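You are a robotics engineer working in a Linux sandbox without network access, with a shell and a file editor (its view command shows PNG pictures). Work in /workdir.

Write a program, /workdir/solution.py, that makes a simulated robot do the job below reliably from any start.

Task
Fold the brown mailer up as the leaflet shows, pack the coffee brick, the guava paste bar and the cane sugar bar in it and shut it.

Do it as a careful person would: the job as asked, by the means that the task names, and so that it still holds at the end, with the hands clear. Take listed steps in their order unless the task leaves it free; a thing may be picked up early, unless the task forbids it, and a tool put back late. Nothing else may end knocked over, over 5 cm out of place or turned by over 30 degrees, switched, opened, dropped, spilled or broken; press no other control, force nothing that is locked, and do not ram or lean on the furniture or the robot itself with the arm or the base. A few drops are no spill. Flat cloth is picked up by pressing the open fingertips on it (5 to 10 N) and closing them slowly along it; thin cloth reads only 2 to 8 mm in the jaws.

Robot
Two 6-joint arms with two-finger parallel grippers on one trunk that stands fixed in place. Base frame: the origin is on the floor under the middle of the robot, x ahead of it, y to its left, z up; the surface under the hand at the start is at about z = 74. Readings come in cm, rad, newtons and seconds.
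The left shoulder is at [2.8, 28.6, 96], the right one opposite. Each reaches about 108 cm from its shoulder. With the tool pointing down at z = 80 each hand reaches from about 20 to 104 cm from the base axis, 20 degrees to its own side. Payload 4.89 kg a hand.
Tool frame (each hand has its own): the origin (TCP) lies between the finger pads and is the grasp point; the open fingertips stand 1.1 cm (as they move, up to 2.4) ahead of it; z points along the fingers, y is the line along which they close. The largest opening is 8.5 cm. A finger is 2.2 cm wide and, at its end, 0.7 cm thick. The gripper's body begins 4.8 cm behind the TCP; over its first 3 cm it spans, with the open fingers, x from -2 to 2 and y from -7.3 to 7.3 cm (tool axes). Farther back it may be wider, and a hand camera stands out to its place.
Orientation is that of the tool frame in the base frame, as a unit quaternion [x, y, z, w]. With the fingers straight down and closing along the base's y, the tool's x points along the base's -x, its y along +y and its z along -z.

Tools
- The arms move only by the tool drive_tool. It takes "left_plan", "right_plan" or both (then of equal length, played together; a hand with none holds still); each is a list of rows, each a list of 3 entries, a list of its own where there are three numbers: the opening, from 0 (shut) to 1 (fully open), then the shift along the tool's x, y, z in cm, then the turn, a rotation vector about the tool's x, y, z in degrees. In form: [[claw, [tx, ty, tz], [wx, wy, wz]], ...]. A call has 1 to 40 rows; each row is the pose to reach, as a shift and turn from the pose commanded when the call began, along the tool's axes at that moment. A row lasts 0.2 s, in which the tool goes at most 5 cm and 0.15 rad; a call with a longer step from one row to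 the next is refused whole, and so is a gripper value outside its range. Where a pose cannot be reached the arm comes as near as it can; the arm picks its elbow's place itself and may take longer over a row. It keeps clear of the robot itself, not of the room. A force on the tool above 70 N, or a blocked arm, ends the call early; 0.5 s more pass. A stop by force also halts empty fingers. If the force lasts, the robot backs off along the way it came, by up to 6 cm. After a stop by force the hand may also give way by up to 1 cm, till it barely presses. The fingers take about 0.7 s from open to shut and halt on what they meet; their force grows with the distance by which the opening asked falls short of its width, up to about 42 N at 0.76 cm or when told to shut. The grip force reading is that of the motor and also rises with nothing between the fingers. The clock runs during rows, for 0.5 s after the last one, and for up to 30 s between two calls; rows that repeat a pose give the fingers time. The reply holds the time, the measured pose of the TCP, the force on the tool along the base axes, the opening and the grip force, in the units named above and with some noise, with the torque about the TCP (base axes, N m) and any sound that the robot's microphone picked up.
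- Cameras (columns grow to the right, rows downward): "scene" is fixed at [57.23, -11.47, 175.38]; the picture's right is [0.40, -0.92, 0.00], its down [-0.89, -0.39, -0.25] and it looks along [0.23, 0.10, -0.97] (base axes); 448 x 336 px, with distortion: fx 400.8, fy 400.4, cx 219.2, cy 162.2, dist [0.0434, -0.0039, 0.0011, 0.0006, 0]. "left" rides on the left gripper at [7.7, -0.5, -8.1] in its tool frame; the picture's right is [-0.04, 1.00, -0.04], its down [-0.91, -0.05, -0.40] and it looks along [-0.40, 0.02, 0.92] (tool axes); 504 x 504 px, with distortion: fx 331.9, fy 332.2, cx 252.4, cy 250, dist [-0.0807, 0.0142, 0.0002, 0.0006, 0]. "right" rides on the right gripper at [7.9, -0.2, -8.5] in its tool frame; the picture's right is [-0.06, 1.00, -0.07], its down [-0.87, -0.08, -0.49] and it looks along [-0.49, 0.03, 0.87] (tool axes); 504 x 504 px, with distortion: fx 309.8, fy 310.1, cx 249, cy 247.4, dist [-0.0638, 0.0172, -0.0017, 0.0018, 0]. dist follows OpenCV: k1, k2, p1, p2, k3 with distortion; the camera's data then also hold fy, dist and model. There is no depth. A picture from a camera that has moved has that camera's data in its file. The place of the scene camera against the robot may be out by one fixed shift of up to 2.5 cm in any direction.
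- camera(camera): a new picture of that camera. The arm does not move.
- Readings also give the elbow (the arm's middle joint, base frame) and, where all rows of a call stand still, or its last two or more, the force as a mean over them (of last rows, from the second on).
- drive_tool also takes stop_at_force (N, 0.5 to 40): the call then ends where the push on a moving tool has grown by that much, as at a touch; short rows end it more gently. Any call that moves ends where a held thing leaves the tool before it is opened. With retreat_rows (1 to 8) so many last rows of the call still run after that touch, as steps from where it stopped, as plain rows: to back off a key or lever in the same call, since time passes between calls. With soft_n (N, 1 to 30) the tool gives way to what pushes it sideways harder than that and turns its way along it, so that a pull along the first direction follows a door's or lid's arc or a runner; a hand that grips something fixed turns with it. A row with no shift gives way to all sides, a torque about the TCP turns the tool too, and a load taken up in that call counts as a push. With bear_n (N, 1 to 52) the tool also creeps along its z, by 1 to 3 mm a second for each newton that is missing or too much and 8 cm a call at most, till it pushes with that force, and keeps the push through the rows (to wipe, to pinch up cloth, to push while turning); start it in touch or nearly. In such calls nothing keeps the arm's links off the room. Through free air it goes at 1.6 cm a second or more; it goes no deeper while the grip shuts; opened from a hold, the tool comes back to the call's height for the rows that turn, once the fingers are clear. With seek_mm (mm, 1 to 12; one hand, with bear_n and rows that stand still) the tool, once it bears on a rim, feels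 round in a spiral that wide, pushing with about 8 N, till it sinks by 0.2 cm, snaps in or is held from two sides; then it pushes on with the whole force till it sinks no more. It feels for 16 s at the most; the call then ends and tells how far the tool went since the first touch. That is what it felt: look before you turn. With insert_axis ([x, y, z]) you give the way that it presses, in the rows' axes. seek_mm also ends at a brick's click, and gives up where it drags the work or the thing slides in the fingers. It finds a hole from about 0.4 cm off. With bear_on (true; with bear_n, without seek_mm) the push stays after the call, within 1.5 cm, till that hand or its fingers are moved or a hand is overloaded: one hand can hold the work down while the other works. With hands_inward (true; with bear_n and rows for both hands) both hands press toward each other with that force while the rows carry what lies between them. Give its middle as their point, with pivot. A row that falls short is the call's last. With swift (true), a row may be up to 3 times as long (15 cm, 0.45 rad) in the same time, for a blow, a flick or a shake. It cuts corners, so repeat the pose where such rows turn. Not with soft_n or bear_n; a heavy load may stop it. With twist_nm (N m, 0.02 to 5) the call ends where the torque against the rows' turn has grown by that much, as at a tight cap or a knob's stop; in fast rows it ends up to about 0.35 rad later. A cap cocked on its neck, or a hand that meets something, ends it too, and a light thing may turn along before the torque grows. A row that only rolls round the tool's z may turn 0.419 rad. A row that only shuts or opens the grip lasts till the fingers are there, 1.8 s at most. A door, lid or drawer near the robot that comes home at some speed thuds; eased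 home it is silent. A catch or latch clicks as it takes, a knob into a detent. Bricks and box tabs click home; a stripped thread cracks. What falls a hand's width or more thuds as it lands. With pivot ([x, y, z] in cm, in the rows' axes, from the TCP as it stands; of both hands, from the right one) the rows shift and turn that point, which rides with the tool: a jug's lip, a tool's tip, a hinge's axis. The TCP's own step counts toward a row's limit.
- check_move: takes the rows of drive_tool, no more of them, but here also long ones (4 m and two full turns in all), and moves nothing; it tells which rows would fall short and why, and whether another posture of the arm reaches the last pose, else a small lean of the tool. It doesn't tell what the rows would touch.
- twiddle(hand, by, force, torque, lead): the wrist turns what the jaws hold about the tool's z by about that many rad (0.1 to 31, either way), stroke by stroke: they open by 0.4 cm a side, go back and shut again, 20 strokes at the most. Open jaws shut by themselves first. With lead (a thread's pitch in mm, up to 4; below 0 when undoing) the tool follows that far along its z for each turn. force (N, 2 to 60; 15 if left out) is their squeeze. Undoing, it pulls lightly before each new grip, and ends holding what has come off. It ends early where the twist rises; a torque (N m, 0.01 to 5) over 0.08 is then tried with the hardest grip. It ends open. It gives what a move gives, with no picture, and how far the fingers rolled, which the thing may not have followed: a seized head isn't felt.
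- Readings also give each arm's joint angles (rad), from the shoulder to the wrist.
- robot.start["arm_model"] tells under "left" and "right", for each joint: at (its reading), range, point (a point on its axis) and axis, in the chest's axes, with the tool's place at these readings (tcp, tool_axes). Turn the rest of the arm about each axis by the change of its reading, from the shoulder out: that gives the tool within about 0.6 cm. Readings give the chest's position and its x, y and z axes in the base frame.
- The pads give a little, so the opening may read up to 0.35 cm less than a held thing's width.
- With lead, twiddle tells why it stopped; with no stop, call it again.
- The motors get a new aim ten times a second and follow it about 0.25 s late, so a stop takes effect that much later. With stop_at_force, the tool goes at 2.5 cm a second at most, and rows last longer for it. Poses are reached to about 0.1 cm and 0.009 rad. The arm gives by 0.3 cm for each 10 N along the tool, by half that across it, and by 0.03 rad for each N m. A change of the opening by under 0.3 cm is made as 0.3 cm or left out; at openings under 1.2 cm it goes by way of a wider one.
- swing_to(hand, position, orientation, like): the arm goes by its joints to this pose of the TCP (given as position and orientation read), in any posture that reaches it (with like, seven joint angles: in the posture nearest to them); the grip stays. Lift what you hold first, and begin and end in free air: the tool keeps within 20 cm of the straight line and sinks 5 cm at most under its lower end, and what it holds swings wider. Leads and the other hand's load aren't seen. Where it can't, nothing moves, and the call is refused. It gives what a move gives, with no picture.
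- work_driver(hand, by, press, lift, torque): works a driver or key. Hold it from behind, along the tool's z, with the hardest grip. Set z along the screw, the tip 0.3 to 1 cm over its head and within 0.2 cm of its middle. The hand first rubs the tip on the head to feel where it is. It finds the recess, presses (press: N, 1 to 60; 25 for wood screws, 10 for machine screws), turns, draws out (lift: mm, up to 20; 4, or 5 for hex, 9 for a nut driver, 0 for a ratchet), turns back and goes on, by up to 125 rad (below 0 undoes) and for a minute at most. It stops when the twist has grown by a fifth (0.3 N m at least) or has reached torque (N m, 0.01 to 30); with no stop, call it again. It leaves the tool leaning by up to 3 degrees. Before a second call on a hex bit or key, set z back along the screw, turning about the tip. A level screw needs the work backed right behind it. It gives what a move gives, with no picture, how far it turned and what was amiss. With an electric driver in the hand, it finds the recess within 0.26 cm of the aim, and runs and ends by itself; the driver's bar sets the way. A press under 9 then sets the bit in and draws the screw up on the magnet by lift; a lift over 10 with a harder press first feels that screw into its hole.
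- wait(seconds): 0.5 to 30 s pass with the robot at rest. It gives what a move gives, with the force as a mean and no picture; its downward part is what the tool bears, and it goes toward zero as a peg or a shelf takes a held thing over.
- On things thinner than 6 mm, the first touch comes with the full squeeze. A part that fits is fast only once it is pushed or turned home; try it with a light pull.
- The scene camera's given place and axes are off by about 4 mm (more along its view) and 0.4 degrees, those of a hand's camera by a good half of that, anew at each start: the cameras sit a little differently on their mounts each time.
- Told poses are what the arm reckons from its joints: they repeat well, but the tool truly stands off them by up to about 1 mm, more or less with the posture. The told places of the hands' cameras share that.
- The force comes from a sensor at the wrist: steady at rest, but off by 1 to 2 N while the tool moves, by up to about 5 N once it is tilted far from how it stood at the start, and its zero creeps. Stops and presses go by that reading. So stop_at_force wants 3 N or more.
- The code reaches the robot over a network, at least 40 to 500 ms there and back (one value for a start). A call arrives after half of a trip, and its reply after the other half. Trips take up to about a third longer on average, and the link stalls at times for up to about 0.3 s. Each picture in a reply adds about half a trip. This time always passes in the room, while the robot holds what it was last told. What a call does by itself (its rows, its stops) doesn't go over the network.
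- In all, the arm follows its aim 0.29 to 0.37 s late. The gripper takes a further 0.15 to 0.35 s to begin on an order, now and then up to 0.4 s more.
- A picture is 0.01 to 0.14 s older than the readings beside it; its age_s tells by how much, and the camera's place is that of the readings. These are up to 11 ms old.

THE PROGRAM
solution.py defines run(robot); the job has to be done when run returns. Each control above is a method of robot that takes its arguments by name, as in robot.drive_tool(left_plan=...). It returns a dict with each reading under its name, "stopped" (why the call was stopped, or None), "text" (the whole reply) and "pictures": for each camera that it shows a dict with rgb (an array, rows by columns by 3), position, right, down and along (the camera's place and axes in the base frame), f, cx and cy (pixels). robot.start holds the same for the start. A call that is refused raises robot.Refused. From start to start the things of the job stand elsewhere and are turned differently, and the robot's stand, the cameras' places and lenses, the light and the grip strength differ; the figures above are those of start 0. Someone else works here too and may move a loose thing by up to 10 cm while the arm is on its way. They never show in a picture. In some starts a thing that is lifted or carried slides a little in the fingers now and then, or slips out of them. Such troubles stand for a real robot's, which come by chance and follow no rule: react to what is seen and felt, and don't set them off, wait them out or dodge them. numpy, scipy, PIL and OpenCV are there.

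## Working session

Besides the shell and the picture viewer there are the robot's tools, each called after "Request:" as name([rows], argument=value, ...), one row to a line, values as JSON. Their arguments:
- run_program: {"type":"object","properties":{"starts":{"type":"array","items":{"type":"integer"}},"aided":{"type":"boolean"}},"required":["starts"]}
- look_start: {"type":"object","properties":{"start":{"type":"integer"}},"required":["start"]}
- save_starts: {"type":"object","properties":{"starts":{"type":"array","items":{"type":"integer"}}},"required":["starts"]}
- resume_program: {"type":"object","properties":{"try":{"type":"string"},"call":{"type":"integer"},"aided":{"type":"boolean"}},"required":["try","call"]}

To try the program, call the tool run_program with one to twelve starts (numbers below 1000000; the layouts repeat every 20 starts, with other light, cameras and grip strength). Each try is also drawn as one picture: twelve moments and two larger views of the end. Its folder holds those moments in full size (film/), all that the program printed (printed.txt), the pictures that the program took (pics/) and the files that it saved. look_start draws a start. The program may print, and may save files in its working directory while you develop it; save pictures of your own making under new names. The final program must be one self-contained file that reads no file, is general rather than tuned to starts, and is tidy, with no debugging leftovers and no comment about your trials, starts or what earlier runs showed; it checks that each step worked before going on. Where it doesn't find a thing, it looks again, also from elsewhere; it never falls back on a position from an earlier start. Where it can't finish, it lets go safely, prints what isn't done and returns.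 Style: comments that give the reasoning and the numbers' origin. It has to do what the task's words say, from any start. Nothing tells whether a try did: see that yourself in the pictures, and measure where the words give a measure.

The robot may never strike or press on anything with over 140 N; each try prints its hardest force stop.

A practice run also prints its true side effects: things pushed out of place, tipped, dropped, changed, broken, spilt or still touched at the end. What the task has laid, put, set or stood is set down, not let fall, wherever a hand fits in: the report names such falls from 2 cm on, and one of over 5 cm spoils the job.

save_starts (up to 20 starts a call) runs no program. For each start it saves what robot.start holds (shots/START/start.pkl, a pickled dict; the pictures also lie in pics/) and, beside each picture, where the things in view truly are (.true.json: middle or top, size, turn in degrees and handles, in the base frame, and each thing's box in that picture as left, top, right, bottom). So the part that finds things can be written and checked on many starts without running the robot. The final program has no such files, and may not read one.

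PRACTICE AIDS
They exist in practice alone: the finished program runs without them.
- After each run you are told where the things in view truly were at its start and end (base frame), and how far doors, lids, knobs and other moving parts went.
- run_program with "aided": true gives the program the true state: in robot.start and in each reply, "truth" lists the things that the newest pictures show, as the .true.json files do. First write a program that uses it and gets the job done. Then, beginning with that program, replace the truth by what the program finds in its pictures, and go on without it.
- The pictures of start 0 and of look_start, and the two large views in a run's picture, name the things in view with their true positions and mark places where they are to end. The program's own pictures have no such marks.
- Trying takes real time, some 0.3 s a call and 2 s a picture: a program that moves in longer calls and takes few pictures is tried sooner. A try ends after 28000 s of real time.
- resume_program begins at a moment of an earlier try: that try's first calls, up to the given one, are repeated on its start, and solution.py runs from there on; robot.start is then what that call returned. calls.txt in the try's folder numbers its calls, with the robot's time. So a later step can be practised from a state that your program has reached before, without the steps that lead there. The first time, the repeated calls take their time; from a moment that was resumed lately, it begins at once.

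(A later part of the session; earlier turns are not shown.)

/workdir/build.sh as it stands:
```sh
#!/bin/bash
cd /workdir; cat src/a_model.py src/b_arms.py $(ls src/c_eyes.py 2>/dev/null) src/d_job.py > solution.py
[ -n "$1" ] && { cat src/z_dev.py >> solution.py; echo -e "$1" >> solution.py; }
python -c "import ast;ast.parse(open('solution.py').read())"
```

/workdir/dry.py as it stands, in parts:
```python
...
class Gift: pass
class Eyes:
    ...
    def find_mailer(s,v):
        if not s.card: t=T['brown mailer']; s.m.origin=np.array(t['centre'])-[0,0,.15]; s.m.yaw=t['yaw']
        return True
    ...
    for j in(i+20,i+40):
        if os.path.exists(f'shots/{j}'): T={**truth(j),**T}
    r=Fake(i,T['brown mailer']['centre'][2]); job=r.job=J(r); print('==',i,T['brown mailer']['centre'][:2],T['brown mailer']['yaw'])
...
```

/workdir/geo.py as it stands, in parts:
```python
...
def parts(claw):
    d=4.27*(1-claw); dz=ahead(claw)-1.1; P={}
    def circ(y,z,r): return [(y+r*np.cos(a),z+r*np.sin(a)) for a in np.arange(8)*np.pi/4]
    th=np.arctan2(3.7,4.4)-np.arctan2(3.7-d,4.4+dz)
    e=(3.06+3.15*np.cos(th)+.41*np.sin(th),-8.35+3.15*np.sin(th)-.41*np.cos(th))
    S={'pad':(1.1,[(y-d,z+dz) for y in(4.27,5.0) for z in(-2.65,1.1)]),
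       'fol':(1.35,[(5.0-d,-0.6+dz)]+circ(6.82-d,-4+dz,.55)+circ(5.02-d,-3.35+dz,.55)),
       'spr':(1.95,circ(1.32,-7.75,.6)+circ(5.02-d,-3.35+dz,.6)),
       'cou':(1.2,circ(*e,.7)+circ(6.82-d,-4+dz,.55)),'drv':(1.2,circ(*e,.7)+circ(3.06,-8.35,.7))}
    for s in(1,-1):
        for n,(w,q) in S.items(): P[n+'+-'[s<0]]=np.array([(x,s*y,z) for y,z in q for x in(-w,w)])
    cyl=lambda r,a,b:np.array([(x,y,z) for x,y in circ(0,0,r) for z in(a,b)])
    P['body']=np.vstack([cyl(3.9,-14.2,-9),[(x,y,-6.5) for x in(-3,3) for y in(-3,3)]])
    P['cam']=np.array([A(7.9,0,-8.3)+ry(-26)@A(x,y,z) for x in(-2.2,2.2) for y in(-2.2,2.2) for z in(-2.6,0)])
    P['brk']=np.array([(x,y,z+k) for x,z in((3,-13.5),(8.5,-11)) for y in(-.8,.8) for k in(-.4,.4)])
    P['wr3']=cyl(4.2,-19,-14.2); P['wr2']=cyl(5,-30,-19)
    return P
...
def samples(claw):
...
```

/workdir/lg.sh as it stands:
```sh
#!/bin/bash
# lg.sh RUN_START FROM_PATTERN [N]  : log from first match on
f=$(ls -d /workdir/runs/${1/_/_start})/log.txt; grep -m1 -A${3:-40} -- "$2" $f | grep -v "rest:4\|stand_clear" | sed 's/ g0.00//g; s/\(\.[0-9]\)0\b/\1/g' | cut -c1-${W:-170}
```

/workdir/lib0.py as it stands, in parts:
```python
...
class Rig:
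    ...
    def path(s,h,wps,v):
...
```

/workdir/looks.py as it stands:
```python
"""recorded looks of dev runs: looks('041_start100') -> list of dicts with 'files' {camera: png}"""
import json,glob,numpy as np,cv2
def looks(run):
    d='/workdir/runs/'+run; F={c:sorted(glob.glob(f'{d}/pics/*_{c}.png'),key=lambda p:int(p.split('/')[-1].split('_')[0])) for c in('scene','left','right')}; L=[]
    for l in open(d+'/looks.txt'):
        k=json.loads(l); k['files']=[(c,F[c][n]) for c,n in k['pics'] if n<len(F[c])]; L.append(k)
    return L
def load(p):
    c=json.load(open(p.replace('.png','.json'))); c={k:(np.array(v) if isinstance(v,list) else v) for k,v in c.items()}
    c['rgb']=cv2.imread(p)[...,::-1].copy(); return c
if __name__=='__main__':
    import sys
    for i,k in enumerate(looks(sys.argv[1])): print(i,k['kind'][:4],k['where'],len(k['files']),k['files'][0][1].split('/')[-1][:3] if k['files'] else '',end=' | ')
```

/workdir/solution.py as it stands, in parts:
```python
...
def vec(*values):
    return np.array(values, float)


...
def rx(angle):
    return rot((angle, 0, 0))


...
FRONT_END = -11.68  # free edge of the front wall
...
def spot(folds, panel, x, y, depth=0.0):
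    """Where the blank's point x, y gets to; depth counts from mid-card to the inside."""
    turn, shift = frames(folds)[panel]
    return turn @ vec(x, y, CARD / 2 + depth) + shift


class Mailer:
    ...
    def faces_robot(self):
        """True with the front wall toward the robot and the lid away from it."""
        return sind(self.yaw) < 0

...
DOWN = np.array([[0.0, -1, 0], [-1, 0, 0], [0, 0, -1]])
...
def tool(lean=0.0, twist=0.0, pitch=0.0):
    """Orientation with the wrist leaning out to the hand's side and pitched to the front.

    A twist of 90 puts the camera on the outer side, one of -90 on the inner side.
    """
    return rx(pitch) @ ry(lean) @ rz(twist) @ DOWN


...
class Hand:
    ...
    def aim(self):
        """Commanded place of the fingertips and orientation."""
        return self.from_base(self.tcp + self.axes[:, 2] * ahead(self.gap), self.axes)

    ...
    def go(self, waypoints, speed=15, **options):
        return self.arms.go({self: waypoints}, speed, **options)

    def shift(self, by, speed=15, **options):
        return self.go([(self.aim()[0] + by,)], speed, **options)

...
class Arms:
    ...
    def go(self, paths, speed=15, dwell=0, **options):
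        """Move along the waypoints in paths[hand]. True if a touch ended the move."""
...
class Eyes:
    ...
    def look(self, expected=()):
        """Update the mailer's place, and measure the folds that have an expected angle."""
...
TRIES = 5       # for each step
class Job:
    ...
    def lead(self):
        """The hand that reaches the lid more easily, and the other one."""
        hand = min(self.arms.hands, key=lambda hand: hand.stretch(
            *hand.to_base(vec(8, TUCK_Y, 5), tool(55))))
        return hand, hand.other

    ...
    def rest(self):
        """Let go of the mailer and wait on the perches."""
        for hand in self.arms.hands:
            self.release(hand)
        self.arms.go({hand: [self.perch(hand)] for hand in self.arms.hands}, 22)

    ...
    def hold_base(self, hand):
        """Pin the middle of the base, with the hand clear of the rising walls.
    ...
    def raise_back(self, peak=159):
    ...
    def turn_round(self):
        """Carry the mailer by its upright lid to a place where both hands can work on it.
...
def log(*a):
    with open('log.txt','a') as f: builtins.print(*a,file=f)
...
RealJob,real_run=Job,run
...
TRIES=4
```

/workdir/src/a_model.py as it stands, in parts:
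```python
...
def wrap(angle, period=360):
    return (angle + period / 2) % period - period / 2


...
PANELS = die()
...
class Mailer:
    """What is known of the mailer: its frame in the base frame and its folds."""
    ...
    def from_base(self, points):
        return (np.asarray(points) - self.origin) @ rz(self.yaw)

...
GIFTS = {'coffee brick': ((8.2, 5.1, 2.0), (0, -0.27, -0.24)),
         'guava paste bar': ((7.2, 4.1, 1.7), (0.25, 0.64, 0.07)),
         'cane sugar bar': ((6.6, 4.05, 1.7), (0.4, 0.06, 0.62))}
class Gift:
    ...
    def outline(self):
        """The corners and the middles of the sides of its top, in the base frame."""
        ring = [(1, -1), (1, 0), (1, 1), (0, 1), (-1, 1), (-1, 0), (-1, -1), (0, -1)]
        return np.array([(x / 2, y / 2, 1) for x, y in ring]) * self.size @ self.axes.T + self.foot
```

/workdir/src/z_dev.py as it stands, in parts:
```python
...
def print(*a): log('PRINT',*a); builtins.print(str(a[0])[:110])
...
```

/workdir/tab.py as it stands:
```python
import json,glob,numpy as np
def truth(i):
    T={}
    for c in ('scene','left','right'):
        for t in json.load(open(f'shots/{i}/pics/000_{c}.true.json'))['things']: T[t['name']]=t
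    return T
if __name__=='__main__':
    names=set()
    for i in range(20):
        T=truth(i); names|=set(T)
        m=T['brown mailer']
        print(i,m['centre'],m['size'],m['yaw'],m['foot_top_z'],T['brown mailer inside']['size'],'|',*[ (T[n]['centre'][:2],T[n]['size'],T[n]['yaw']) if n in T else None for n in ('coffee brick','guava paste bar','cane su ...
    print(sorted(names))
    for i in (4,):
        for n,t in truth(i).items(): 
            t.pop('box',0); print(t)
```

```bash
cd /workdir && cp -r src old/src_043; W=190 ./lg.sh 043_231 "STEP.*raise_back" 72 | grep -v nestle
```

```text
STEP 10 raise_back t=24
  11 hold_base:8 r 3.42 -0.05 3.98 F3 0 -2
  12 hold_base:9 r 1.51 -0.01 1.36 F3 0 -2
  13 press:3 r 1.47 -0.17 0.5 F3 9 36
 L 16 hold_base:11 s0.76  err 0.07 -0.11 0.2 y0.3 
  17 crease_front:11 l -0.02 -13.32 2.51 F0 0 -1 g7.2
  18 crease_front:12 l -0.02 -13.36 0.3 F0 0 -1 g7.2
  28 crease_front:26 l 0.05 -8.85 3.91 F2 2 0 g7.09 front=58
  29 crease_front:27 l 16.01 -10.87 13.96 F3 2 0 g7.09 front=45
  30 leave_press:1 r 1.39 0.32 1.98 F3 0 -2
  31 leave_press:3 r 22.02 2.08 14.98 F2 0 -2
 L 35 crease_front:29 s0.69  err 0.09 -0.08 0.2 y0.3  front 45/nan
  36 reach_under_lid:8 l -3.7 -11.39 6.29 F2 2 1 g3.68
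  37 reach_under_lid:9 l -4.52 -7.2 2.12 F3 1 0 g3.68
  38 pinch_card:1 l -4.56 -7.13 2.11 F3 1 0 g0.29
  39 reach_under_lid:14 l -2.82 -6.36 10.62 F2 2 0 g0.29 r 15.36 21.17 17.47 F4 0 -2 g8.52 front=43 M -1.0 0.5 y1 t18
  40 reach_under_lid:16 r 2.62 24.17 5.4 F4 0 -2 g8.52
  41 reach_under_lid:17 l -4.5 -7.16 2.1 F3 2 1 g0.33 front=51 M -0.2 0.0 y0 t6
  42 leave_sprung_front:1 l -4.47 -7.15 2.08 F3 1 0 g3.6 front=45
  43 leave_sprung_front:3 l 21.16 -6.44 14.96 F0 0 0
  44 hold_base:8 l 3.55 0.05 3.97 F-1 -1 0
  45 hold_base:9 l 1.52 0.05 1.39 F-1 -1 0
  46 press:3 l 1.6 -0.14 0.51 F-6 7 39 back=7 lid=5 M -0.4 0.1 y1 t0
 L 49 hold_base:11 s0.7  err 0.06 -0.1 0.2 y-0.0 moved -0.3 -0.0 2 front=45 back=7 lid=5
  50 crease_back:12 r 3.34 19.91 14.17 F4 0 -2 g8.52 back=40 lid=2
  51 leave_press:1 l 1.16 0.37 2.06 F-1 -1 0
  52 leave_press:3 l 21.33 -5.88 14.96 F0 0 0
 L 55 crease_back:14 s0.64  err -0.02 -0.03 0.1 y-0.1  back 41/39 lid=2
  56 hold_flap:3 l 17.58 -0.07 4.05 F-1 0 1 g7.72
  57 hold_flap:4 l 17.61 0.06 1.31 F-2 0 8 g7.8
  58 press:3 l 17.62 -0.01 1.16 F-6 -1 25 g8.03
  59 raise_back:19 (l 17.9 0.3 0.39 F2 3 22 g8.03 r 5.77 -2.31 13.69 F11 1 9 g3.28 back=37 lid=27 tuck=7 outer-=4 top-=3 fear-=2 bear-=3 M -5.8 -11.7 y-43 t7
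  60 raise_back:22 r 5.32 -2.73 13.59 F5 -1 2 g1.04 back=25 lid=45 tuck=2 top-=5 M -5.9 -11.6 y-43 t9 !! LEFT
  61 raise_back:22 (l 17.77 0.05 -0.63 F-2 0 12 g8.52 r 1.81 -0.08 8.24 F3 3 3 g1.44 back=1 lid=124 tuck=-49 top-=-0 M -3.3 -5.0 y-15 t3 !! LEFT
  62 raise_back:22 (l 17.72 -0.12 -0.93 F-3 -4 8 g8.44 r 0.14 1.1 6.61 F-4 3 4 g0.92 back=4 lid=135 tuck=-63 wing+=-3 outer-=-0 M -4.0 -3.2 y-1 t0 !! LEFT
  63 raise_back:22 r 0.09 1.26 5.86 F8 -14 42 g0.75 back=-0 lid=141 tuck=-67 wing+=-8 wing-=-8 M -3.9 -2.8 y-0 t0
  64 overbend:16 (l 17.73 -0.11 -0.9 F0 0 6 g8.4 r 0.07 0.99 5.55 F10 -16 48 g0.81 lid=144 tuck=-69 wing+=-16 wing-=-16
  65 overbend:16 r 0.08 0.68 5.16 F8 -14 49 g0.81 lid=147 tuck=-72 wing+=-23 wing-=-23
  66 overbend:16 r 0.09 0.22 4.36 F8 -16 44 g0.85 lid=152 tuck=-78 wing+=-34 wing-=-34
  67 overbend:16 r 0.06 0.03 3.47 F4 -11 33 g0.85 lid=159 tuck=-84 wing+=-58 wing-=-58
  68 overbend:16 r 0.09 -0.11 2.75 F0 -9 23 g0.81 back=12 lid=161 tuck=-98 wing+=-75 wing-=-75 M -3.8 -2.2 y2 t0
  69 overbend:16 r 0.14 -0.23 1.45 F2 -9 13 g0.4 back=35 tuck=-121 M -3.7 -1.5 y4 t0
  70 overbend:16 r 0.16 0.17 1.64 F0 -9 10 g0.4 M -3.7 -1.2 y5 t0
  71 overbend:16 r 0.15 0.63 1.9 F0 -9 8 g0.44 back=30 tuck=-116 M -3.6 -0.8 y6 t0
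  72 raise_back:24 r 4.37 -3.78 12.7 F0 1 0 g0.29 back=36 lid=88 tuck=-51 wing+=-40 outer-=-11 top-=3 inner-=5 wing-=-40 M -1.1 -7.7 y-10 t3 !! LEFT
  73 raise_back:24 r 22.03 2.01 15.05 F3 0 -1 g0.33 back=8 lid=32 tuck=12 outer-=12 top-=8 inner-=17 fear-=-1 wing-=-5 M 3.5 -14.2 y-40 t45
 L 76 raise_back:27 s0.2 LOST err -3.21 11.82 -10.9 y46.7 tilt 45 moved -1.2 -2.6 6 back 115/8 lid=32 tuck=12 wing+=-40 outer-=12 top-=8 inner-=17 bear-=3 wing-=-5
PRINT Trouble: the mailer is no longer where it was.
  77 back_out:7 (l 17.63 -0.01 -0.93 F-3 -1 8 g8.36 r 22.0 2.04 15.01 F4 0 -1 g2.79 front=35 back=10 lid=34 tuck=6 wing+=-35 outer-=1 top-=3 inner-=10 wing-=-9 M 4.6 -14.7 y-41 t5
  78 back_out:8 r 27.37 2.03 20.94 F3 0 -2 g2.79
  79 leave_press:1 l 17.67 -0.06 2.0 F-1 -1 0 g7.72
  80 leave_press:3 l 21.3 -5.92 14.98 F0 0 0
 L 83 find_mailer:1 s0.42 LOST err -60.85 8.63 -0.3 y-53.2 tilt 5 moved -46.6 14.4 -94 front=35 tuck=6 wing+=-35
 L 86 find_mailer:1 s0.46  err -31.59 39.64 -0.3 y47.9 tilt 5 moved -28.8 24.5 7 back=10 outer-=1 top-=3 inner-=10 wing-=-9
 L 90 take_stock:5 s0.29 LOST err -30.02 40.1 -0.3 y47.5 tilt 5 moved 1.8 0.7 -0 front 89/nan back 3/10 lid -1/34
PRINT Trouble: the mailer is no longer where it was.
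  91 back_out:8 l 26.93 -4.72 20.76 F0 0 0
  92 back_out:8 r 27.37 2.06 20.93 F3 0 -2
```

```bash
cd /workdir && cat show.py; python looks.py 043_start231 2>&1 | head -14 | cut -c1-150; grep -h "press:3.* g[78]" runs/04[23]*/log.txt | awk '{printf "%s/%s ", $6,$10}'
```

```text
import sys,cv2,numpy as np
from looks import *
L=looks(sys.argv[1]); H=int(sys.argv[2]); T=[]
for i in map(int,sys.argv[3:]):
    ims=[cv2.imread(f) for c,f in L[i]['files']]; ims=[cv2.resize(m,(m.shape[1]*H//m.shape[0],H),interpolation=cv2.INTER_AREA) for m in ims]
    t=np.hstack(ims); cv2.putText(t,str(i),(3,15),0,.6,(0,255,255),2); T.append(t)
rows=[[]]
for t in T:
    if sum(j.shape[1] for j in rows[-1])+t.shape[1]>1700: rows.append([])
    rows[-1].append(t)
rows=[np.hstack(r) for r in rows]; W=max(r.shape[1] for r in rows)
cv2.imwrite('v/a.png',np.vstack([np.pad(r,((0,0),(0,W-r.shape[1]),(0,0))) for r in rows]))
0 blan find_mailer:1 1 002 | 1 cali survey:10 5 003 | 2 gift note_gifts:3 0  | 3 gift note_gifts:3 0  | 4 gift note_gifts:3 0  | 5 look hold_base:11 3
0.67/g7.92 0.36/g8.03 0.38/g8.06 0.81/g7.99 0.78/g7.96 0.78/g7.92 0.77/g7.88 0.50/g7.96 0.55/g7.88 0.48/g7.89 0.45/g7.89 0.65/g7.88 0.68/g7.88 0.66/g7.92 0.68/g7.95 0.71/g7.99 0.79/g7.88 0.77/g8.00 0.51/g7.96 0.56/g7.99 0.72/g7.88 0.59/g7.96 0.69/g8.03 0.71/g8.03 0.71/g7.89 0.64/g7.92 0.60/g7.92 0.66/g7.92 0.64/g8.32 0.67/g8.28 0.66/g8.32 0.62/g8.20 0.54/g7.92 0.53/g7.88 1.16/g8.03 0.71/g7.96 0.68/g7.92 0.58/g7.92 0.62/g7.97 0.55/g7.92 0.56/g7.92 
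```

```bash
cd /workdir && python - <<'E'
from looks import *
import numpy as np
exec(open('src/a_model.py').read())
L=looks('043_start231')
for i,l in enumerate(L[:11]):
    t=l['truth']; g=t['gifts'].get('cane sugar bar')
    b=l['before']; m=Mailer(b['origin'],b['yaw'])
    print(i,l['n'],l['where'],g and (m.from_base(g['centre']).round(1),round(wrap(g['yaw']-m.yaw,180)),g['size']))
E
python show.py 043_start231 400 8
```

```text
0 2 find_mailer:1 (array([-21.2,  -8.2,   0.4]), 55, [7.0, 4.3, 1.8])
1 9 survey:10 (array([-18.2, -10.2,   0.4]), 77, [7.0, 4.3, 1.8])
2 9 note_gifts:3 None
3 9 note_gifts:3 None
4 9 note_gifts:3 None
5 16 hold_base:11 (array([-18.6,  -8.9,   0.7]), 77, [7.0, 4.3, 1.8])
6 35 crease_front:29 (array([-18.5,  -8.9,   0.7]), 77, [7.0, 4.3, 1.8])
7 49 hold_base:11 (array([-18.7,  -9.2,   0.7]), 77, [7.0, 4.3, 1.8])
8 55 crease_back:14 (array([-18.6,  -8.7,   0.7]), 76, [7.0, 4.3, 1.8])
9 76 raise_back:27 (array([-25.3, -12. ,   0.7]), -81, [7.0, 4.3, 1.8])
10 83 find_mailer:1 (array([-25.3, -12. ,   0.7]), -81, [7.0, 4.3, 1.8])
```

View /workdir/v/a.png

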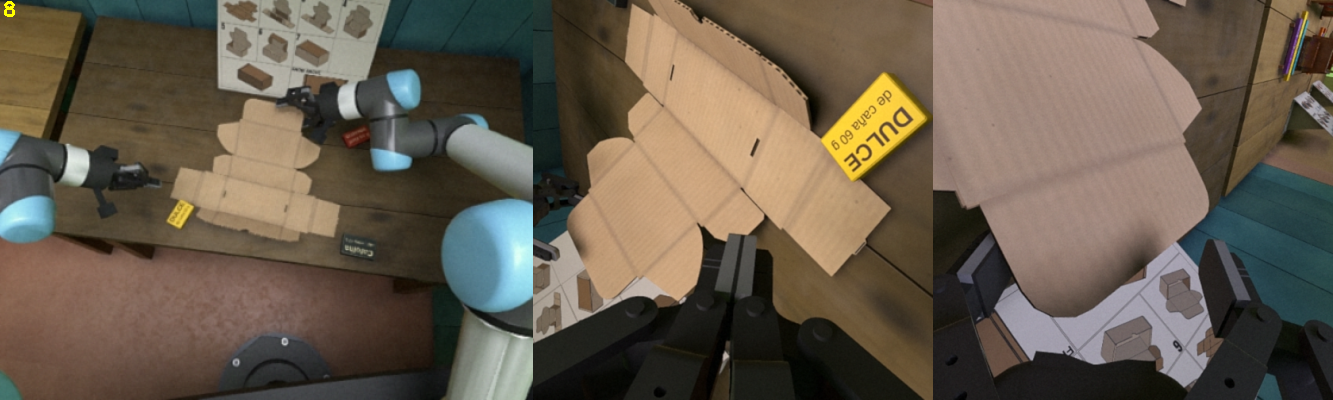

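```bash
cd /workdir && for s in 043_start201 043_start227 043_start220 042_start209; do echo == $s; grep -B1 "crease_front:2[67] .* -[89]\.[0-9]* [34]" runs/$s/log.txt | grep -v '^--' | cut -c1-120;  grep -A1 "press:3.*g0.0" runs/$s/log.txt | grep -v '^--'| tail -n +3 | cut -c1-100; done; grep -h "press:3.* g[45]" runs/04[23]*/log.txt | awk '{printf "%s ", $6}';  echo; grep -h "press:3.* g0\." runs/04[23]*/log.txt | awk '{printf "%s ", $6}'
```

```text
== 043_start201
  88 nestle:12 l 0.04 -12.75 0.11 F1 -23 4 g7.29
  89 crease_front:26 l 0.02 -8.95 4.18 F2 -2 2 g7.10 M -0.1 0.3 y-1 t0
  125 nestle:12 l 0.07 -12.74 0.13 F1 -21 4 g7.29
  126 crease_front:26 l 0.09 -8.94 4.21 F2 -2 2 g7.25 front=58
  21 leave_press:3 l 19.31 10.69 15.04 F0 3 1 g0.00
 L 24 crease_back:14 s0.70  err -0.06 -0.07 -0.12 y0.2 moved 0.2 -0.4 -0 back 39/39
  45 leave_press:3 l 19.15 11.08 15.03 F0 2 1 g0.00
  46 rest:4 l 19.14 11.06 15.03 F0 3 1 g0.00 r 22.04 2.02 14.99 F0 -2 -2 g0.00
  74 press:3 r 1.55 -0.24 0.64 F-1 7 38 g0.00
 L 77 hold_base:11 s0.71  err 0.08 -0.02 -0.12 y0.0  back=89
  92 leave_press:3 r 21.96 1.94 15.09 F1 1 -2 g0.00
  93 rest:4 l 22.00 2.01 15.01 F1 -2 1 g0.00 r 21.94 1.94 15.08 F1 2 -2 g0.00
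  112 press:3 r 1.49 -0.19 0.65 F-1 8 38 g0.00
 L 115 hold_base:11 s0.70  err 0.12 -0.01 -0.12 y0.0 
  129 leave_press:3 r 22.02 2.02 14.99 F1 2 -2 g0.00
  130 rest:4 l 22.06 1.90 14.91 F1 -3 2 g0.00 r 22.01 2.01 14.97 F1 2 -2 g0.00
  152 leave_press:3 r 22.08 1.97 15.03 F1 2 -2 g0.00
  153 rest:4 l 22.00 1.75 15.00 F1 -2 2 g0.00 r 22.08 1.98 15.03 F1 2 -2 g0.00
  371 leave_press:3 l 22.05 1.84 14.94 F1 -3 1 g0.00
  372 rest:4 l 22.04 1.83 14.94 F0 -3 1 g0.00 r 21.98 1.99 14.99 F1 2 -2 g0.00
== 043_start227
  90 nestle:12 l -0.05 -12.73 -0.04 F3 -23 4 g7.24
  91 crease_front:26 l 0.02 -8.87 4.08 F-1 0 0 g7.19 (r 1.59 -0.18 0.57 F0 6 38 g0.00
  129 nestle:12 l -0.07 -12.72 -0.02 F3 -23 5 g7.24
  130 crease_front:26 l 0.01 -8.85 4.11 F-1 0 -1 g7.19
  168 nestle:12 l 0.03 -12.75 -0.04 F4 -21 4 g7.24
  169 crease_front:26 l -0.00 -8.88 4.12 F0 0 -1 g7.15 front=59
  21 leave_press:3 r 19.66 10.20 14.99 F-1 2 -1 g0.00 M -0.3 -0.4 y-0 t0
 L 24 crease_back:14 s0.60  err 0.02 0.04 0.06 y0.0 moved -0.3 -0.3 0 back 40/39
  45 leave_press:3 r 19.47 10.33 15.05 F-1 2 -1 g0.00
  46 rest:4 l 22.06 2.01 14.94 F-3 -3 0 g0.00 r 19.45 10.32 15.06 F-1 2 -1 g0.00
  74 press:3 r 1.53 -0.21 0.56 F-4 5 38 g0.00
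 L 77 hold_base:11 s0.70  err 0.00 -0.00 0.06 y0.2  back=88
  94 leave_press:3 r 22.00 1.85 15.08 F0 -3 -2 g0.00
  95 rest:4 l 21.96 2.00 15.05 F-1 5 0 g0.00 r 21.97 1.90 15.06 F0 -3 -1 g0.00
  114 press:3 r 1.51 -0.22 0.55 F-3 3 39 g0.00
 L 117 hold_base:11 s0.71  err 0.04 -0.04 0.06 y-0.1 
  133 leave_press:3 r 22.03 2.04 15.02 F-1 -3 -1 g0.00
  134 rest:4 l 22.04 1.88 15.01 F-1 4 0 g0.00 r 22.00 2.05 15.03 F0 -3 -1 g0.00
  153 press:3 r 1.49 -0.23 0.56 F-4 5 37 g0.00
 L 156 hold_base:11 s0.71  err 0.06 0.00 0.06 y-0.1 
  172 leave_press:3 r 22.02 1.96 14.96 F0 -3 -2 g0.00
  173 rest:4 l 22.00 1.63 15.02 F-1 5 0 g0.00 r 22.02 1.96 14.96 F0 -3 -2 g0.00
  195 leave_press:3 r 21.98 2.01 15.03 F0 -3 -1 g0.00
  196 rest:4 l 22.11 1.48 15.06 F-1 4 0 g0.00 r 21.96 2.00 15.02 F0 -3 -1 g0.00
  413 leave_press:3 l 21.96 1.67 14.99 F0 4 1 g0.00
  414 rest:4 l 21.96 1.67 15.02 F-1 4 0 g0.00 r 22.02 2.00 14.94 F0 -3 -2 g0.00
== 043_start220
  87 nestle:12 r 0.01 -12.80 0.02 F3 -20 4 g7.31
  88 crease_front:26 r 0.08 -8.95 4.06 F0 -1 0 g7.16 front=58
  21 leave_press:3 r 21.89 3.09 14.93 F-1 0 0 g0.00 M -0.3 -0.3 y0 t0
 L 24 crease_back:14 s0.64  err -0.05 0.06 -0.04 y-0.1 moved -0.4 -0.3 0 back 40/39
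  45 leave_press:3 r 21.87 3.34 14.96 F0 0 1 g0.00
  46 rest:4 l 21.96 2.05 14.98 F0 -2 3 g0.00 r 21.87 3.32 14.97 F0 0 1 g0.00
  74 press:3 l 1.56 -0.20 0.69 F-3 8 38 g0.00
 L 77 hold_base:11 s0.68  err -0.10 -0.03 -0.04 y-0.0  back=89
  91 leave_press:3 l 22.13 1.89 14.91 F-1 2 2 g0.00
  92 rest:4 l 22.08 1.89 14.93 F-1 1 2 g0.00 r 22.03 2.03 14.98 F0 -1 1 g0.00
  113 leave_press:3 l 22.06 1.98 15.00 F-1 1 2 g0.00
  114 rest:4 l 22.05 1.99 15.00 F-1 2 2 g0.00 r 21.95 1.91 15.04 F-1 1 0 g0.00
  331 leave_press:3 r 21.98 2.05 14.98 F-1 0 1 g0.00
  332 rest:4 l 21.98 1.91 15.02 F-1 2 2 g0.00 r 22.00 2.04 14.96 F-1 0 1 g0.00
== 042_start209
  106 nestle:12 l -0.01 -12.79 -0.13 F2 -22 5 g7.28
  107 crease_front:27 l 0.06 -9.03 3.97 F1 0 0 g7.19 front=58
  21 leave_press:3 r 21.92 3.09 15.02 F0 2 -2 g0.00
  22 rest:4 l 21.91 2.05 15.14 F0 0 2 g0.00 r 21.91 3.08 14.99 F-1 2 -2 g0.00
  34 press:3 r 1.54 -1.86 0.96 F-1 3 39 g0.00
 L 37 hold_base:11 s0.76  err 0.05 -0.08 0.13 y-0.2 
  42 leave_press:3 r 21.85 3.16 15.06 F-1 2 -2 g0.00 M -0.3 -0.3 y0 t0
 L 45 crease_back:13 s0.68  err -0.12 0.01 0.13 y0.0 moved -0.4 -0.3 0 back 40/40
  66 leave_press:3 r 21.90 3.26 14.95 F-1 1 -2 g0.00
  67 rest:4 l 22.06 2.04 15.11 F1 0 2 g0.00 r 21.89 3.26 14.97 F-1 1 -2 g0.00
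  91 press:3 r 1.55 -0.19 0.52 F-1 6 38 g0.00
 L 94 hold_base:11 s0.71  err -0.03 0.03 0.13 y0.1  back=89
  110 leave_press:3 r 22.00 1.98 15.08 F0 -2 -3 g0.00
  111 rest:4 l 22.12 0.01 15.07 F0 -1 2 g0.00 r 22.02 2.00 15.09 F-1 -2 -3 g0.00
  136 leave_press:3 r 22.02 1.99 15.05 F0 -2 -2 g0.00
  137 rest:4 l 22.09 -0.06 15.04 F1 0 2 g0.00 r 21.99 1.97 15.04 F-1 -2 -2 g0.00
  357 leave_press:3 l 22.08 -0.61 14.92 F1 -1 2 g0.00
  358 rest:4 l 22.08 -0.61 14.94 F1 0 2 g0.00 r 21.99 2.02 14.94 F0 -1 -2 g0.00
6.30 6.73 6.72 6.45 6.38 6.60 6.55 6.69 6.42 6.63 6.66 6.63 6.53 6.60 6.62 6.45 6.63 6.51 6.54 
1.16 15.08 14.88 0.68 15.05 0.67 0.41 15.03 0.43 14.99 15.07 14.98 15.05 0.82 15.01 0.83 15.13 15.04 14.98 14.97 0.82 15.04 0.79 14.99 14.98 15.00 15.00 0.57 15.05 0.57 14.96 15.01 15.00 15.03 0.95 15.02 0.96 15.06 14.95 0.52 15.08 15.05 14.92 0.73 15.01 0.68 14.94 15.01 15.01 14.97 0.72 15.00 0.67 14.96 15.10 15.01 15.05 0.77 14.96 0.73 14.94 0.76 15.06 15.08 0.74 0.80 15.06 0.81 15.07 15.05 15.03 14.94 0.61 14.92 0.54 14.97 15.09 15.04 14.98 0.69 14.93 1.16 15.04 15.03 0.64 15.09 0.65 14.99 15.03 14.94 0.76 14.97 0.75 15.02 15.01 15.02 14.95 0.68 15.00 0.72 15.05 15.04 15.00 14.95 1.08 14.93 14.96 0.69 14.91 15.00 14.98 0.74 14.96 0.70 14.94 15.04 15.04 15.03 0.65 14.99 0.70 15.07 15.01 15.06 14.90 1.00 14.99 15.05 0.56 15.08 0.55 15.02 0.56 14.96 15.03 14.99 0.50 14.98 0.51 14.96 14.98 0.69 14.97 0.75 15.11 15.04 15.03 15.02 0.65 14.96 0.61 15.02 15.03 14.95 15.03 0.60 15.00 0.62 14.99 14.95 15.02 15.02 
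```

```bash
cd /workdir && python - <<'E'
s=open('geo.py').read()
s=s.replace("'fol':(1.35,[(5.0-d,-0.6+dz)]+","'fol':(1.35,[(5.0-d,0.5+dz),(5.65-d,0.5+dz)]+")
open('geo.py','w').write(s)
E
cat > dry_extra.py <<'E'
_ik=geo.ik; LOW={}
def ik(h,p,R,q):
    f=sys._getframe(1); s=f.f_locals['s']; line=f.f_locals['line']
    if p[2]-s.z<10 and not line.startswith(('close_in','carry','pack')):
        W=np.vstack([v for n,v in geo.samples(round(f.f_locals['c'],1)).items() if n[:2]!='wr'])@R.T+p; W=s.job.mailer.from_base(W); W=W[W[:,2]<2.5+.45*line.startswith('hold_flap')]
        if len(W): LOW.setdefault(line.split(':')[0],[]).append(W)
    return _ik(h,p,R,q)
geo.ik=ik
import atexit
atexit.register(lambda: pickle.dump(LOW,open('/tmp/low.pkl','wb')))
E
python dry.py 14; mv dry_extra.py low_extra.py; cat > low.py <<'E'
import pickle,cv2,os,numpy as np
from tab import truth
exec(open('src/a_model.py').read())
LOW=pickle.load(open('/tmp/low.pkl','rb')); S=16; im=np.full((60*S,50*S,3),255,np.uint8)
P=lambda p:np.int32(np.c_[np.abs(np.asarray(p)[:,0])*S,(34-np.asarray(p)[:,1])*S])
for k,(n,v) in enumerate(LOW.items()):
    c=[(0,0,255),(0,160,0),(255,0,0),(200,0,200),(0,170,255),(160,160,0),(90,90,90)][k%7]; W=np.vstack(v); W=W[W[:,2]<2.2+.45*(n=='hold_flap')]
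    for q in np.unique(P(W)//2*2,axis=0): cv2.circle(im,q.tolist(),2,c,-1)
    cv2.putText(im,n,(600,20+18*k),0,.5,c,1)
for n,p in PANELS.items():
    if n[-1]!='-': cv2.polylines(im,[P([(max(x,0),y) for x,y in p[3]])],True,(0,0,0),2)
for i in range(20):
    T=truth(i)
    for j in(i+20,i+40):
        if os.path.exists(f'shots/{j}'): T={**truth(j),**T}
    m=Mailer(T['brown mailer']['centre'],T['brown mailer']['yaw'])
    for n in GIFTS:
        if n in T:
            t=T[n]; g=Gift(dict(gift=n,x=t['centre'][0],y=t['centre'][1],z=0,yaw=t['yaw'],slope=0,scale=t['size'][1]/GIFTS[n][0][1]))
            cv2.polylines(im,[P(m.from_base(g.outline()))],True,(130,130,130),1); cv2.putText(im,str(i),P([m.from_base(g.foot)])[0].tolist(),0,.4,(0,0,0))
cv2.imwrite('v/a.png',im)
E
python low.py
```

```text
== 14 [68.0, 2.1] -95.0
   turn_round | (array([68.,  2., 73.]), -95.0)
   t 577 calls 195
```

View /workdir/v/a.png

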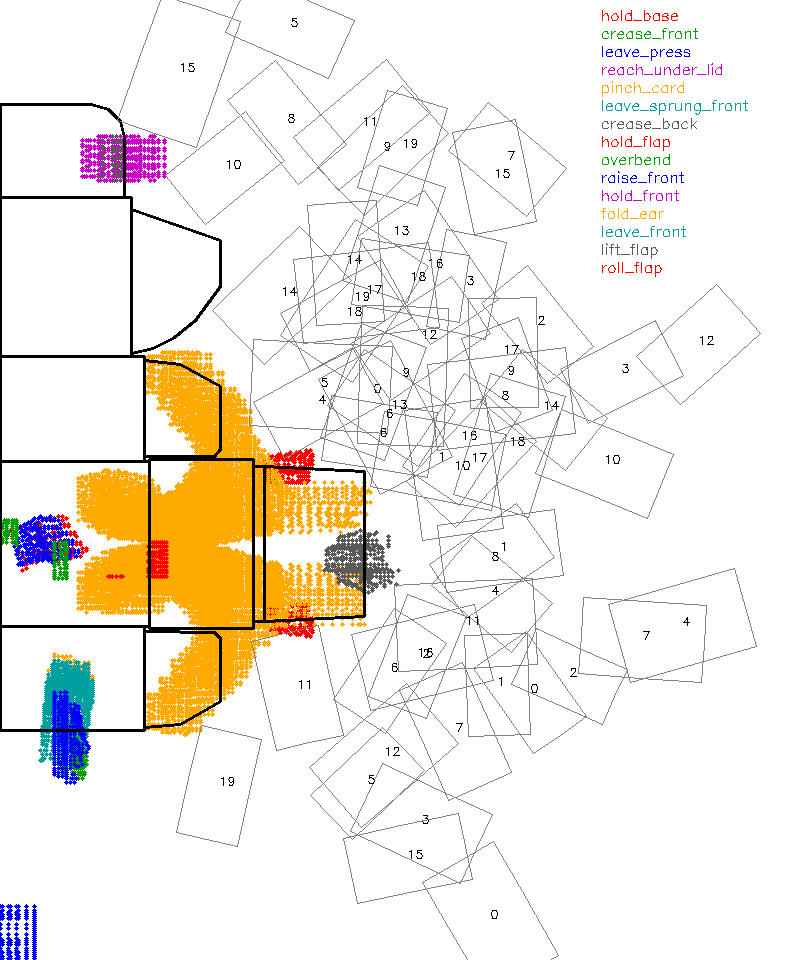

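```bash
cd /workdir && cat > sc.py <<'E'
import json,glob,sys,re,numpy as np
exec(open('src/a_model.py').read())
for f in sorted(sum((glob.glob('runs/%s*/looks.txt'%a) for a in sys.argv[1:]),[])):
    L=[json.loads(l) for l in open(f)]; T=open(f.replace('looks','log')).read().split('\n')
    for i,l in enumerate(L[:-1]):
        if l['where'].startswith('crease_front'):
            a,b=l['before'],L[i+1]['before']; m=Mailer(a['origin'],a['yaw'])
            ns=[t.split() for t in T if 'nestle' in t and L[i-1]['n']<int(t.split()[0])<l['n']]
            if ns: print(f[5:17],'yaw %4.0f'%a['yaw'],m.from_base(b['origin'])[:2].round(2),'%.1f'%(b['yaw']-a['yaw']),'front %.0f'%b['folds']['front'],*ns[-1][2:9],len(ns),'back %.0f'%a['folds']['back'])
E
python sc.py 042 043
```

```text
042_start201 yaw  -90 [-0.06  0.22] -0.6 front 5 l -0.05 -12.75 0.11 F3 -21 5 8 back 89
042_start202 yaw  -90 [0.09 0.23] -0.7 front 43 l 0.01 -12.73 -0.19 F1 -22 5 11 back 0
042_start203 yaw -107 [-0.15  0.12] -0.4 front 45 l -0.01 -12.79 0.21 F1 -19 3 6 back 0
042_start205 yaw -110 [-0.13  0.12] -0.4 front 46 l 0.02 -12.71 0.18 F3 -21 3 8 back 0
042_start208 yaw -108 [-0.    0.13] -0.3 front 46 l 0.01 -12.72 -0.06 F2 -22 3 10 back 0
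042_start209 yaw  -95 [0.03 0.1 ] -0.6 front 45 l -0.01 -12.79 -0.13 F2 -22 5 10 back 90
042_start210 yaw -106 [-0.05  0.11] -0.2 front 45 l -0.02 -12.71 0.06 F0 -20 3 9 back 0
042_start212 yaw  -62 [0.04 0.17] 0.3 front 42 r 0.06 -12.78 0.08 F2 -21 5 8 back 0
042_start213 yaw -135 [0.02 0.17] -0.3 front 42 l 0.06 -12.76 0.15 F2 -21 5 8 back 0
042_start215 yaw -109 [-0.05  0.12] -0.4 front 45 l 0.08 -12.76 0.22 F2 -21 4 7 back 0
042_start216 yaw  -74 [-0.05  0.09] 0.0 front 45 r 0.00 -12.79 -0.25 F0 -20 4 8 back 0
042_start217 yaw  -82 [0.11 0.12] 0.3 front 46 r -0.03 -12.78 -0.22 F2 -21 2 10 back 0
043_start201 yaw  -90 [-0.02  0.26] -0.8 front 1 l 0.04 -12.75 0.11 F1 -23 4 9 back 89
043_start201 yaw  -91 [-0.02  0.14] -0.2 front 46 l 0.07 -12.74 0.13 F1 -21 4 8 back 89
043_start213 yaw -135 [-0.01  0.18] -0.4 front 42 l 0.09 -12.78 0.13 F-1 -21 5 7 back 0
043_start217 yaw  -82 [0.09 0.12] 0.4 front 46 r -0.01 -12.81 -0.23 F2 -21 5 10 back 0
043_start220 yaw  -90 [0.01 0.18] 0.3 front 45 r 0.01 -12.80 0.02 F3 -20 4 8 back 89
043_start224 yaw  -92 [-0.05  0.14] -0.1 front 45 l 0.04 -12.70 -0.30 F3 -18 2 10 back 0
043_start226 yaw  -77 [0.06 0.15] 0.5 front 46 r 0.06 -12.74 0.09 F0 -20 3 9 back 0
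043_start227 yaw  -90 [0.03 0.15] -0.5 front -0 l -0.05 -12.73 -0.04 F3 -23 4 11 back 89
043_start227 yaw  -90 [-0.01  0.22] -0.5 front -0 l -0.07 -12.72 -0.02 F3 -23 5 10 back 89
043_start227 yaw  -91 [0.03 0.12] -0.4 front 46 l 0.03 -12.75 -0.04 F4 -21 4 10 back 89
043_start231 yaw -112 [0.08 0.16] -0.1 front 45 l -0.01 -12.70 -0.14 F1 -21 4 9 back 0
043_start234 yaw  -95 [-0.    0.14] -0.4 front 45 l -0.03 -12.74 0.13 F1 -20 4 8 back 0
043_start238 yaw  -72 [-0.01  0.13] 0.4 front 46 r 0.03 -12.77 0.01 F1 -21 5 8 back 0
043_start239 yaw  -96 [ 3.68 -5.94] -0.5 front 45 l -0.06 -12.73 0.01 F3 -21 5 8 back 0
```

```bash
cd /workdir && cat > x_scoop.py <<'E'

def xscoop(self):
    holder, worker = self.lead()
    self.rest(); self.eyes.look()
    self.hold_base(holder)
    spy=self.arms.robot
    def front():
        for t in self.arms.reading.get('truth') or []:
            if t['name']=='brown mailer front wall': return t['now']
        return np.nan
    y = FRONT_END - 1.5
    worker.go([((16, -11, 14), DOWN, 7.2), ((6, y - 3, 9),), ((0, y, 5),)], 20)
    for k,(rate,push,fine) in enumerate([(1.5,20,1),(12,20,1),(1.5,24,0),(12,24,0),(1.5,12,0),(12,12,0),(5,12,0),(1.5,20,0),(12,20,0),(12,8,0),(1.5,24,0),(12,24,0),(12,16,0)]):
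        if k%4==0: self.eyes.look()
        worker.go([((0, y, 2.5),DOWN),((0, y, 0.3),)], 8)
        hand=worker; zero = hand.force()
        for _ in range(16):
            force, tip = hand.force() - zero, hand.aim()[0]
            down = force[2]; p = -force[1] - 0.4 * max(down, 0)
            if 1<down < 7 and abs(p - push) < 2: break
            sink = np.clip((3 - down) * 0.03 + 0.1 * (down < 0.7), -0.15, 0.2)
            on = np.clip((push - p) * 0.017 + 0.2 * (p < 1.5), -0.1, 0.4)
            hand.shift(vec(0, on if down > 0.7 else 0, -sink))
        t0=hand.tip()
        def edge(angle):
            roll = min(rate * angle, 35)
            depth = np.interp(angle, (10, 65, 100), (0, 0.6, 1.4))
            point = spot({'front': angle}, 'front', 0, FRONT_END + depth, 0.1)
            turn = tool(pitch=roll)
            return point + turn @ vec(0.7, 0, 0.4) + rx(roll - 14) @ vec(0, -0.4, 0), turn
        preload = worker.aim()[0] - edge(0)[0]
        angles=[0.5, 1.5, 3, 5, 7.5,10,15,17] if rate<3 else [0.5,1,1.5,2,2.5,3,5,7.5,10,15,17]
        o=[]
        for part in ([[a] for a in angles] if fine else [angles]):
            worker.go([(point + preload, turn) for point, turn in map(edge, part)], 8)
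            f=hand.force()-zero; o.append('%g:%.1f/%.0f,%.0f'%(part[-1],front(),-f[1],f[2]))
        log('X',rate,push,'y%.2f p%.0f d%.0f'%(t0[1],p,down),*o)
        worker.go([(worker.aim()[0]+(0,-1.5,0),),((0,-13.5,4),DOWN),((0,-10.8,3),),((0,-10.8,t0[2]+0.3),),((0,-10.8,2.5),)],10)
RealJob.steps=lambda s:[('a',s.survey),*([] if FACING else [('b',lambda:s.mailer.faces_robot() or (s.raise_back(),s.turn_round()))]),('x',lambda:xscoop(s))]
FACING=False; TRIES=1
E
./build.sh "$(cat x_scoop.py)"; tail -3 solution.py
```

```text
        worker.go([(worker.aim()[0]+(0,-1.5,0),),((0,-13.5,4),DOWN),((0,-10.8,3),),((0,-10.8,t0[2]+0.3),),((0,-10.8,2.5),)],10)
RealJob.steps=lambda s:[('a',s.survey),*([] if FACING else [('b',lambda:s.mailer.faces_robot() or (s.raise_back(),s.turn_round()))]),('x',lambda:xscoop(s))]
FACING=False; TRIES=1
```

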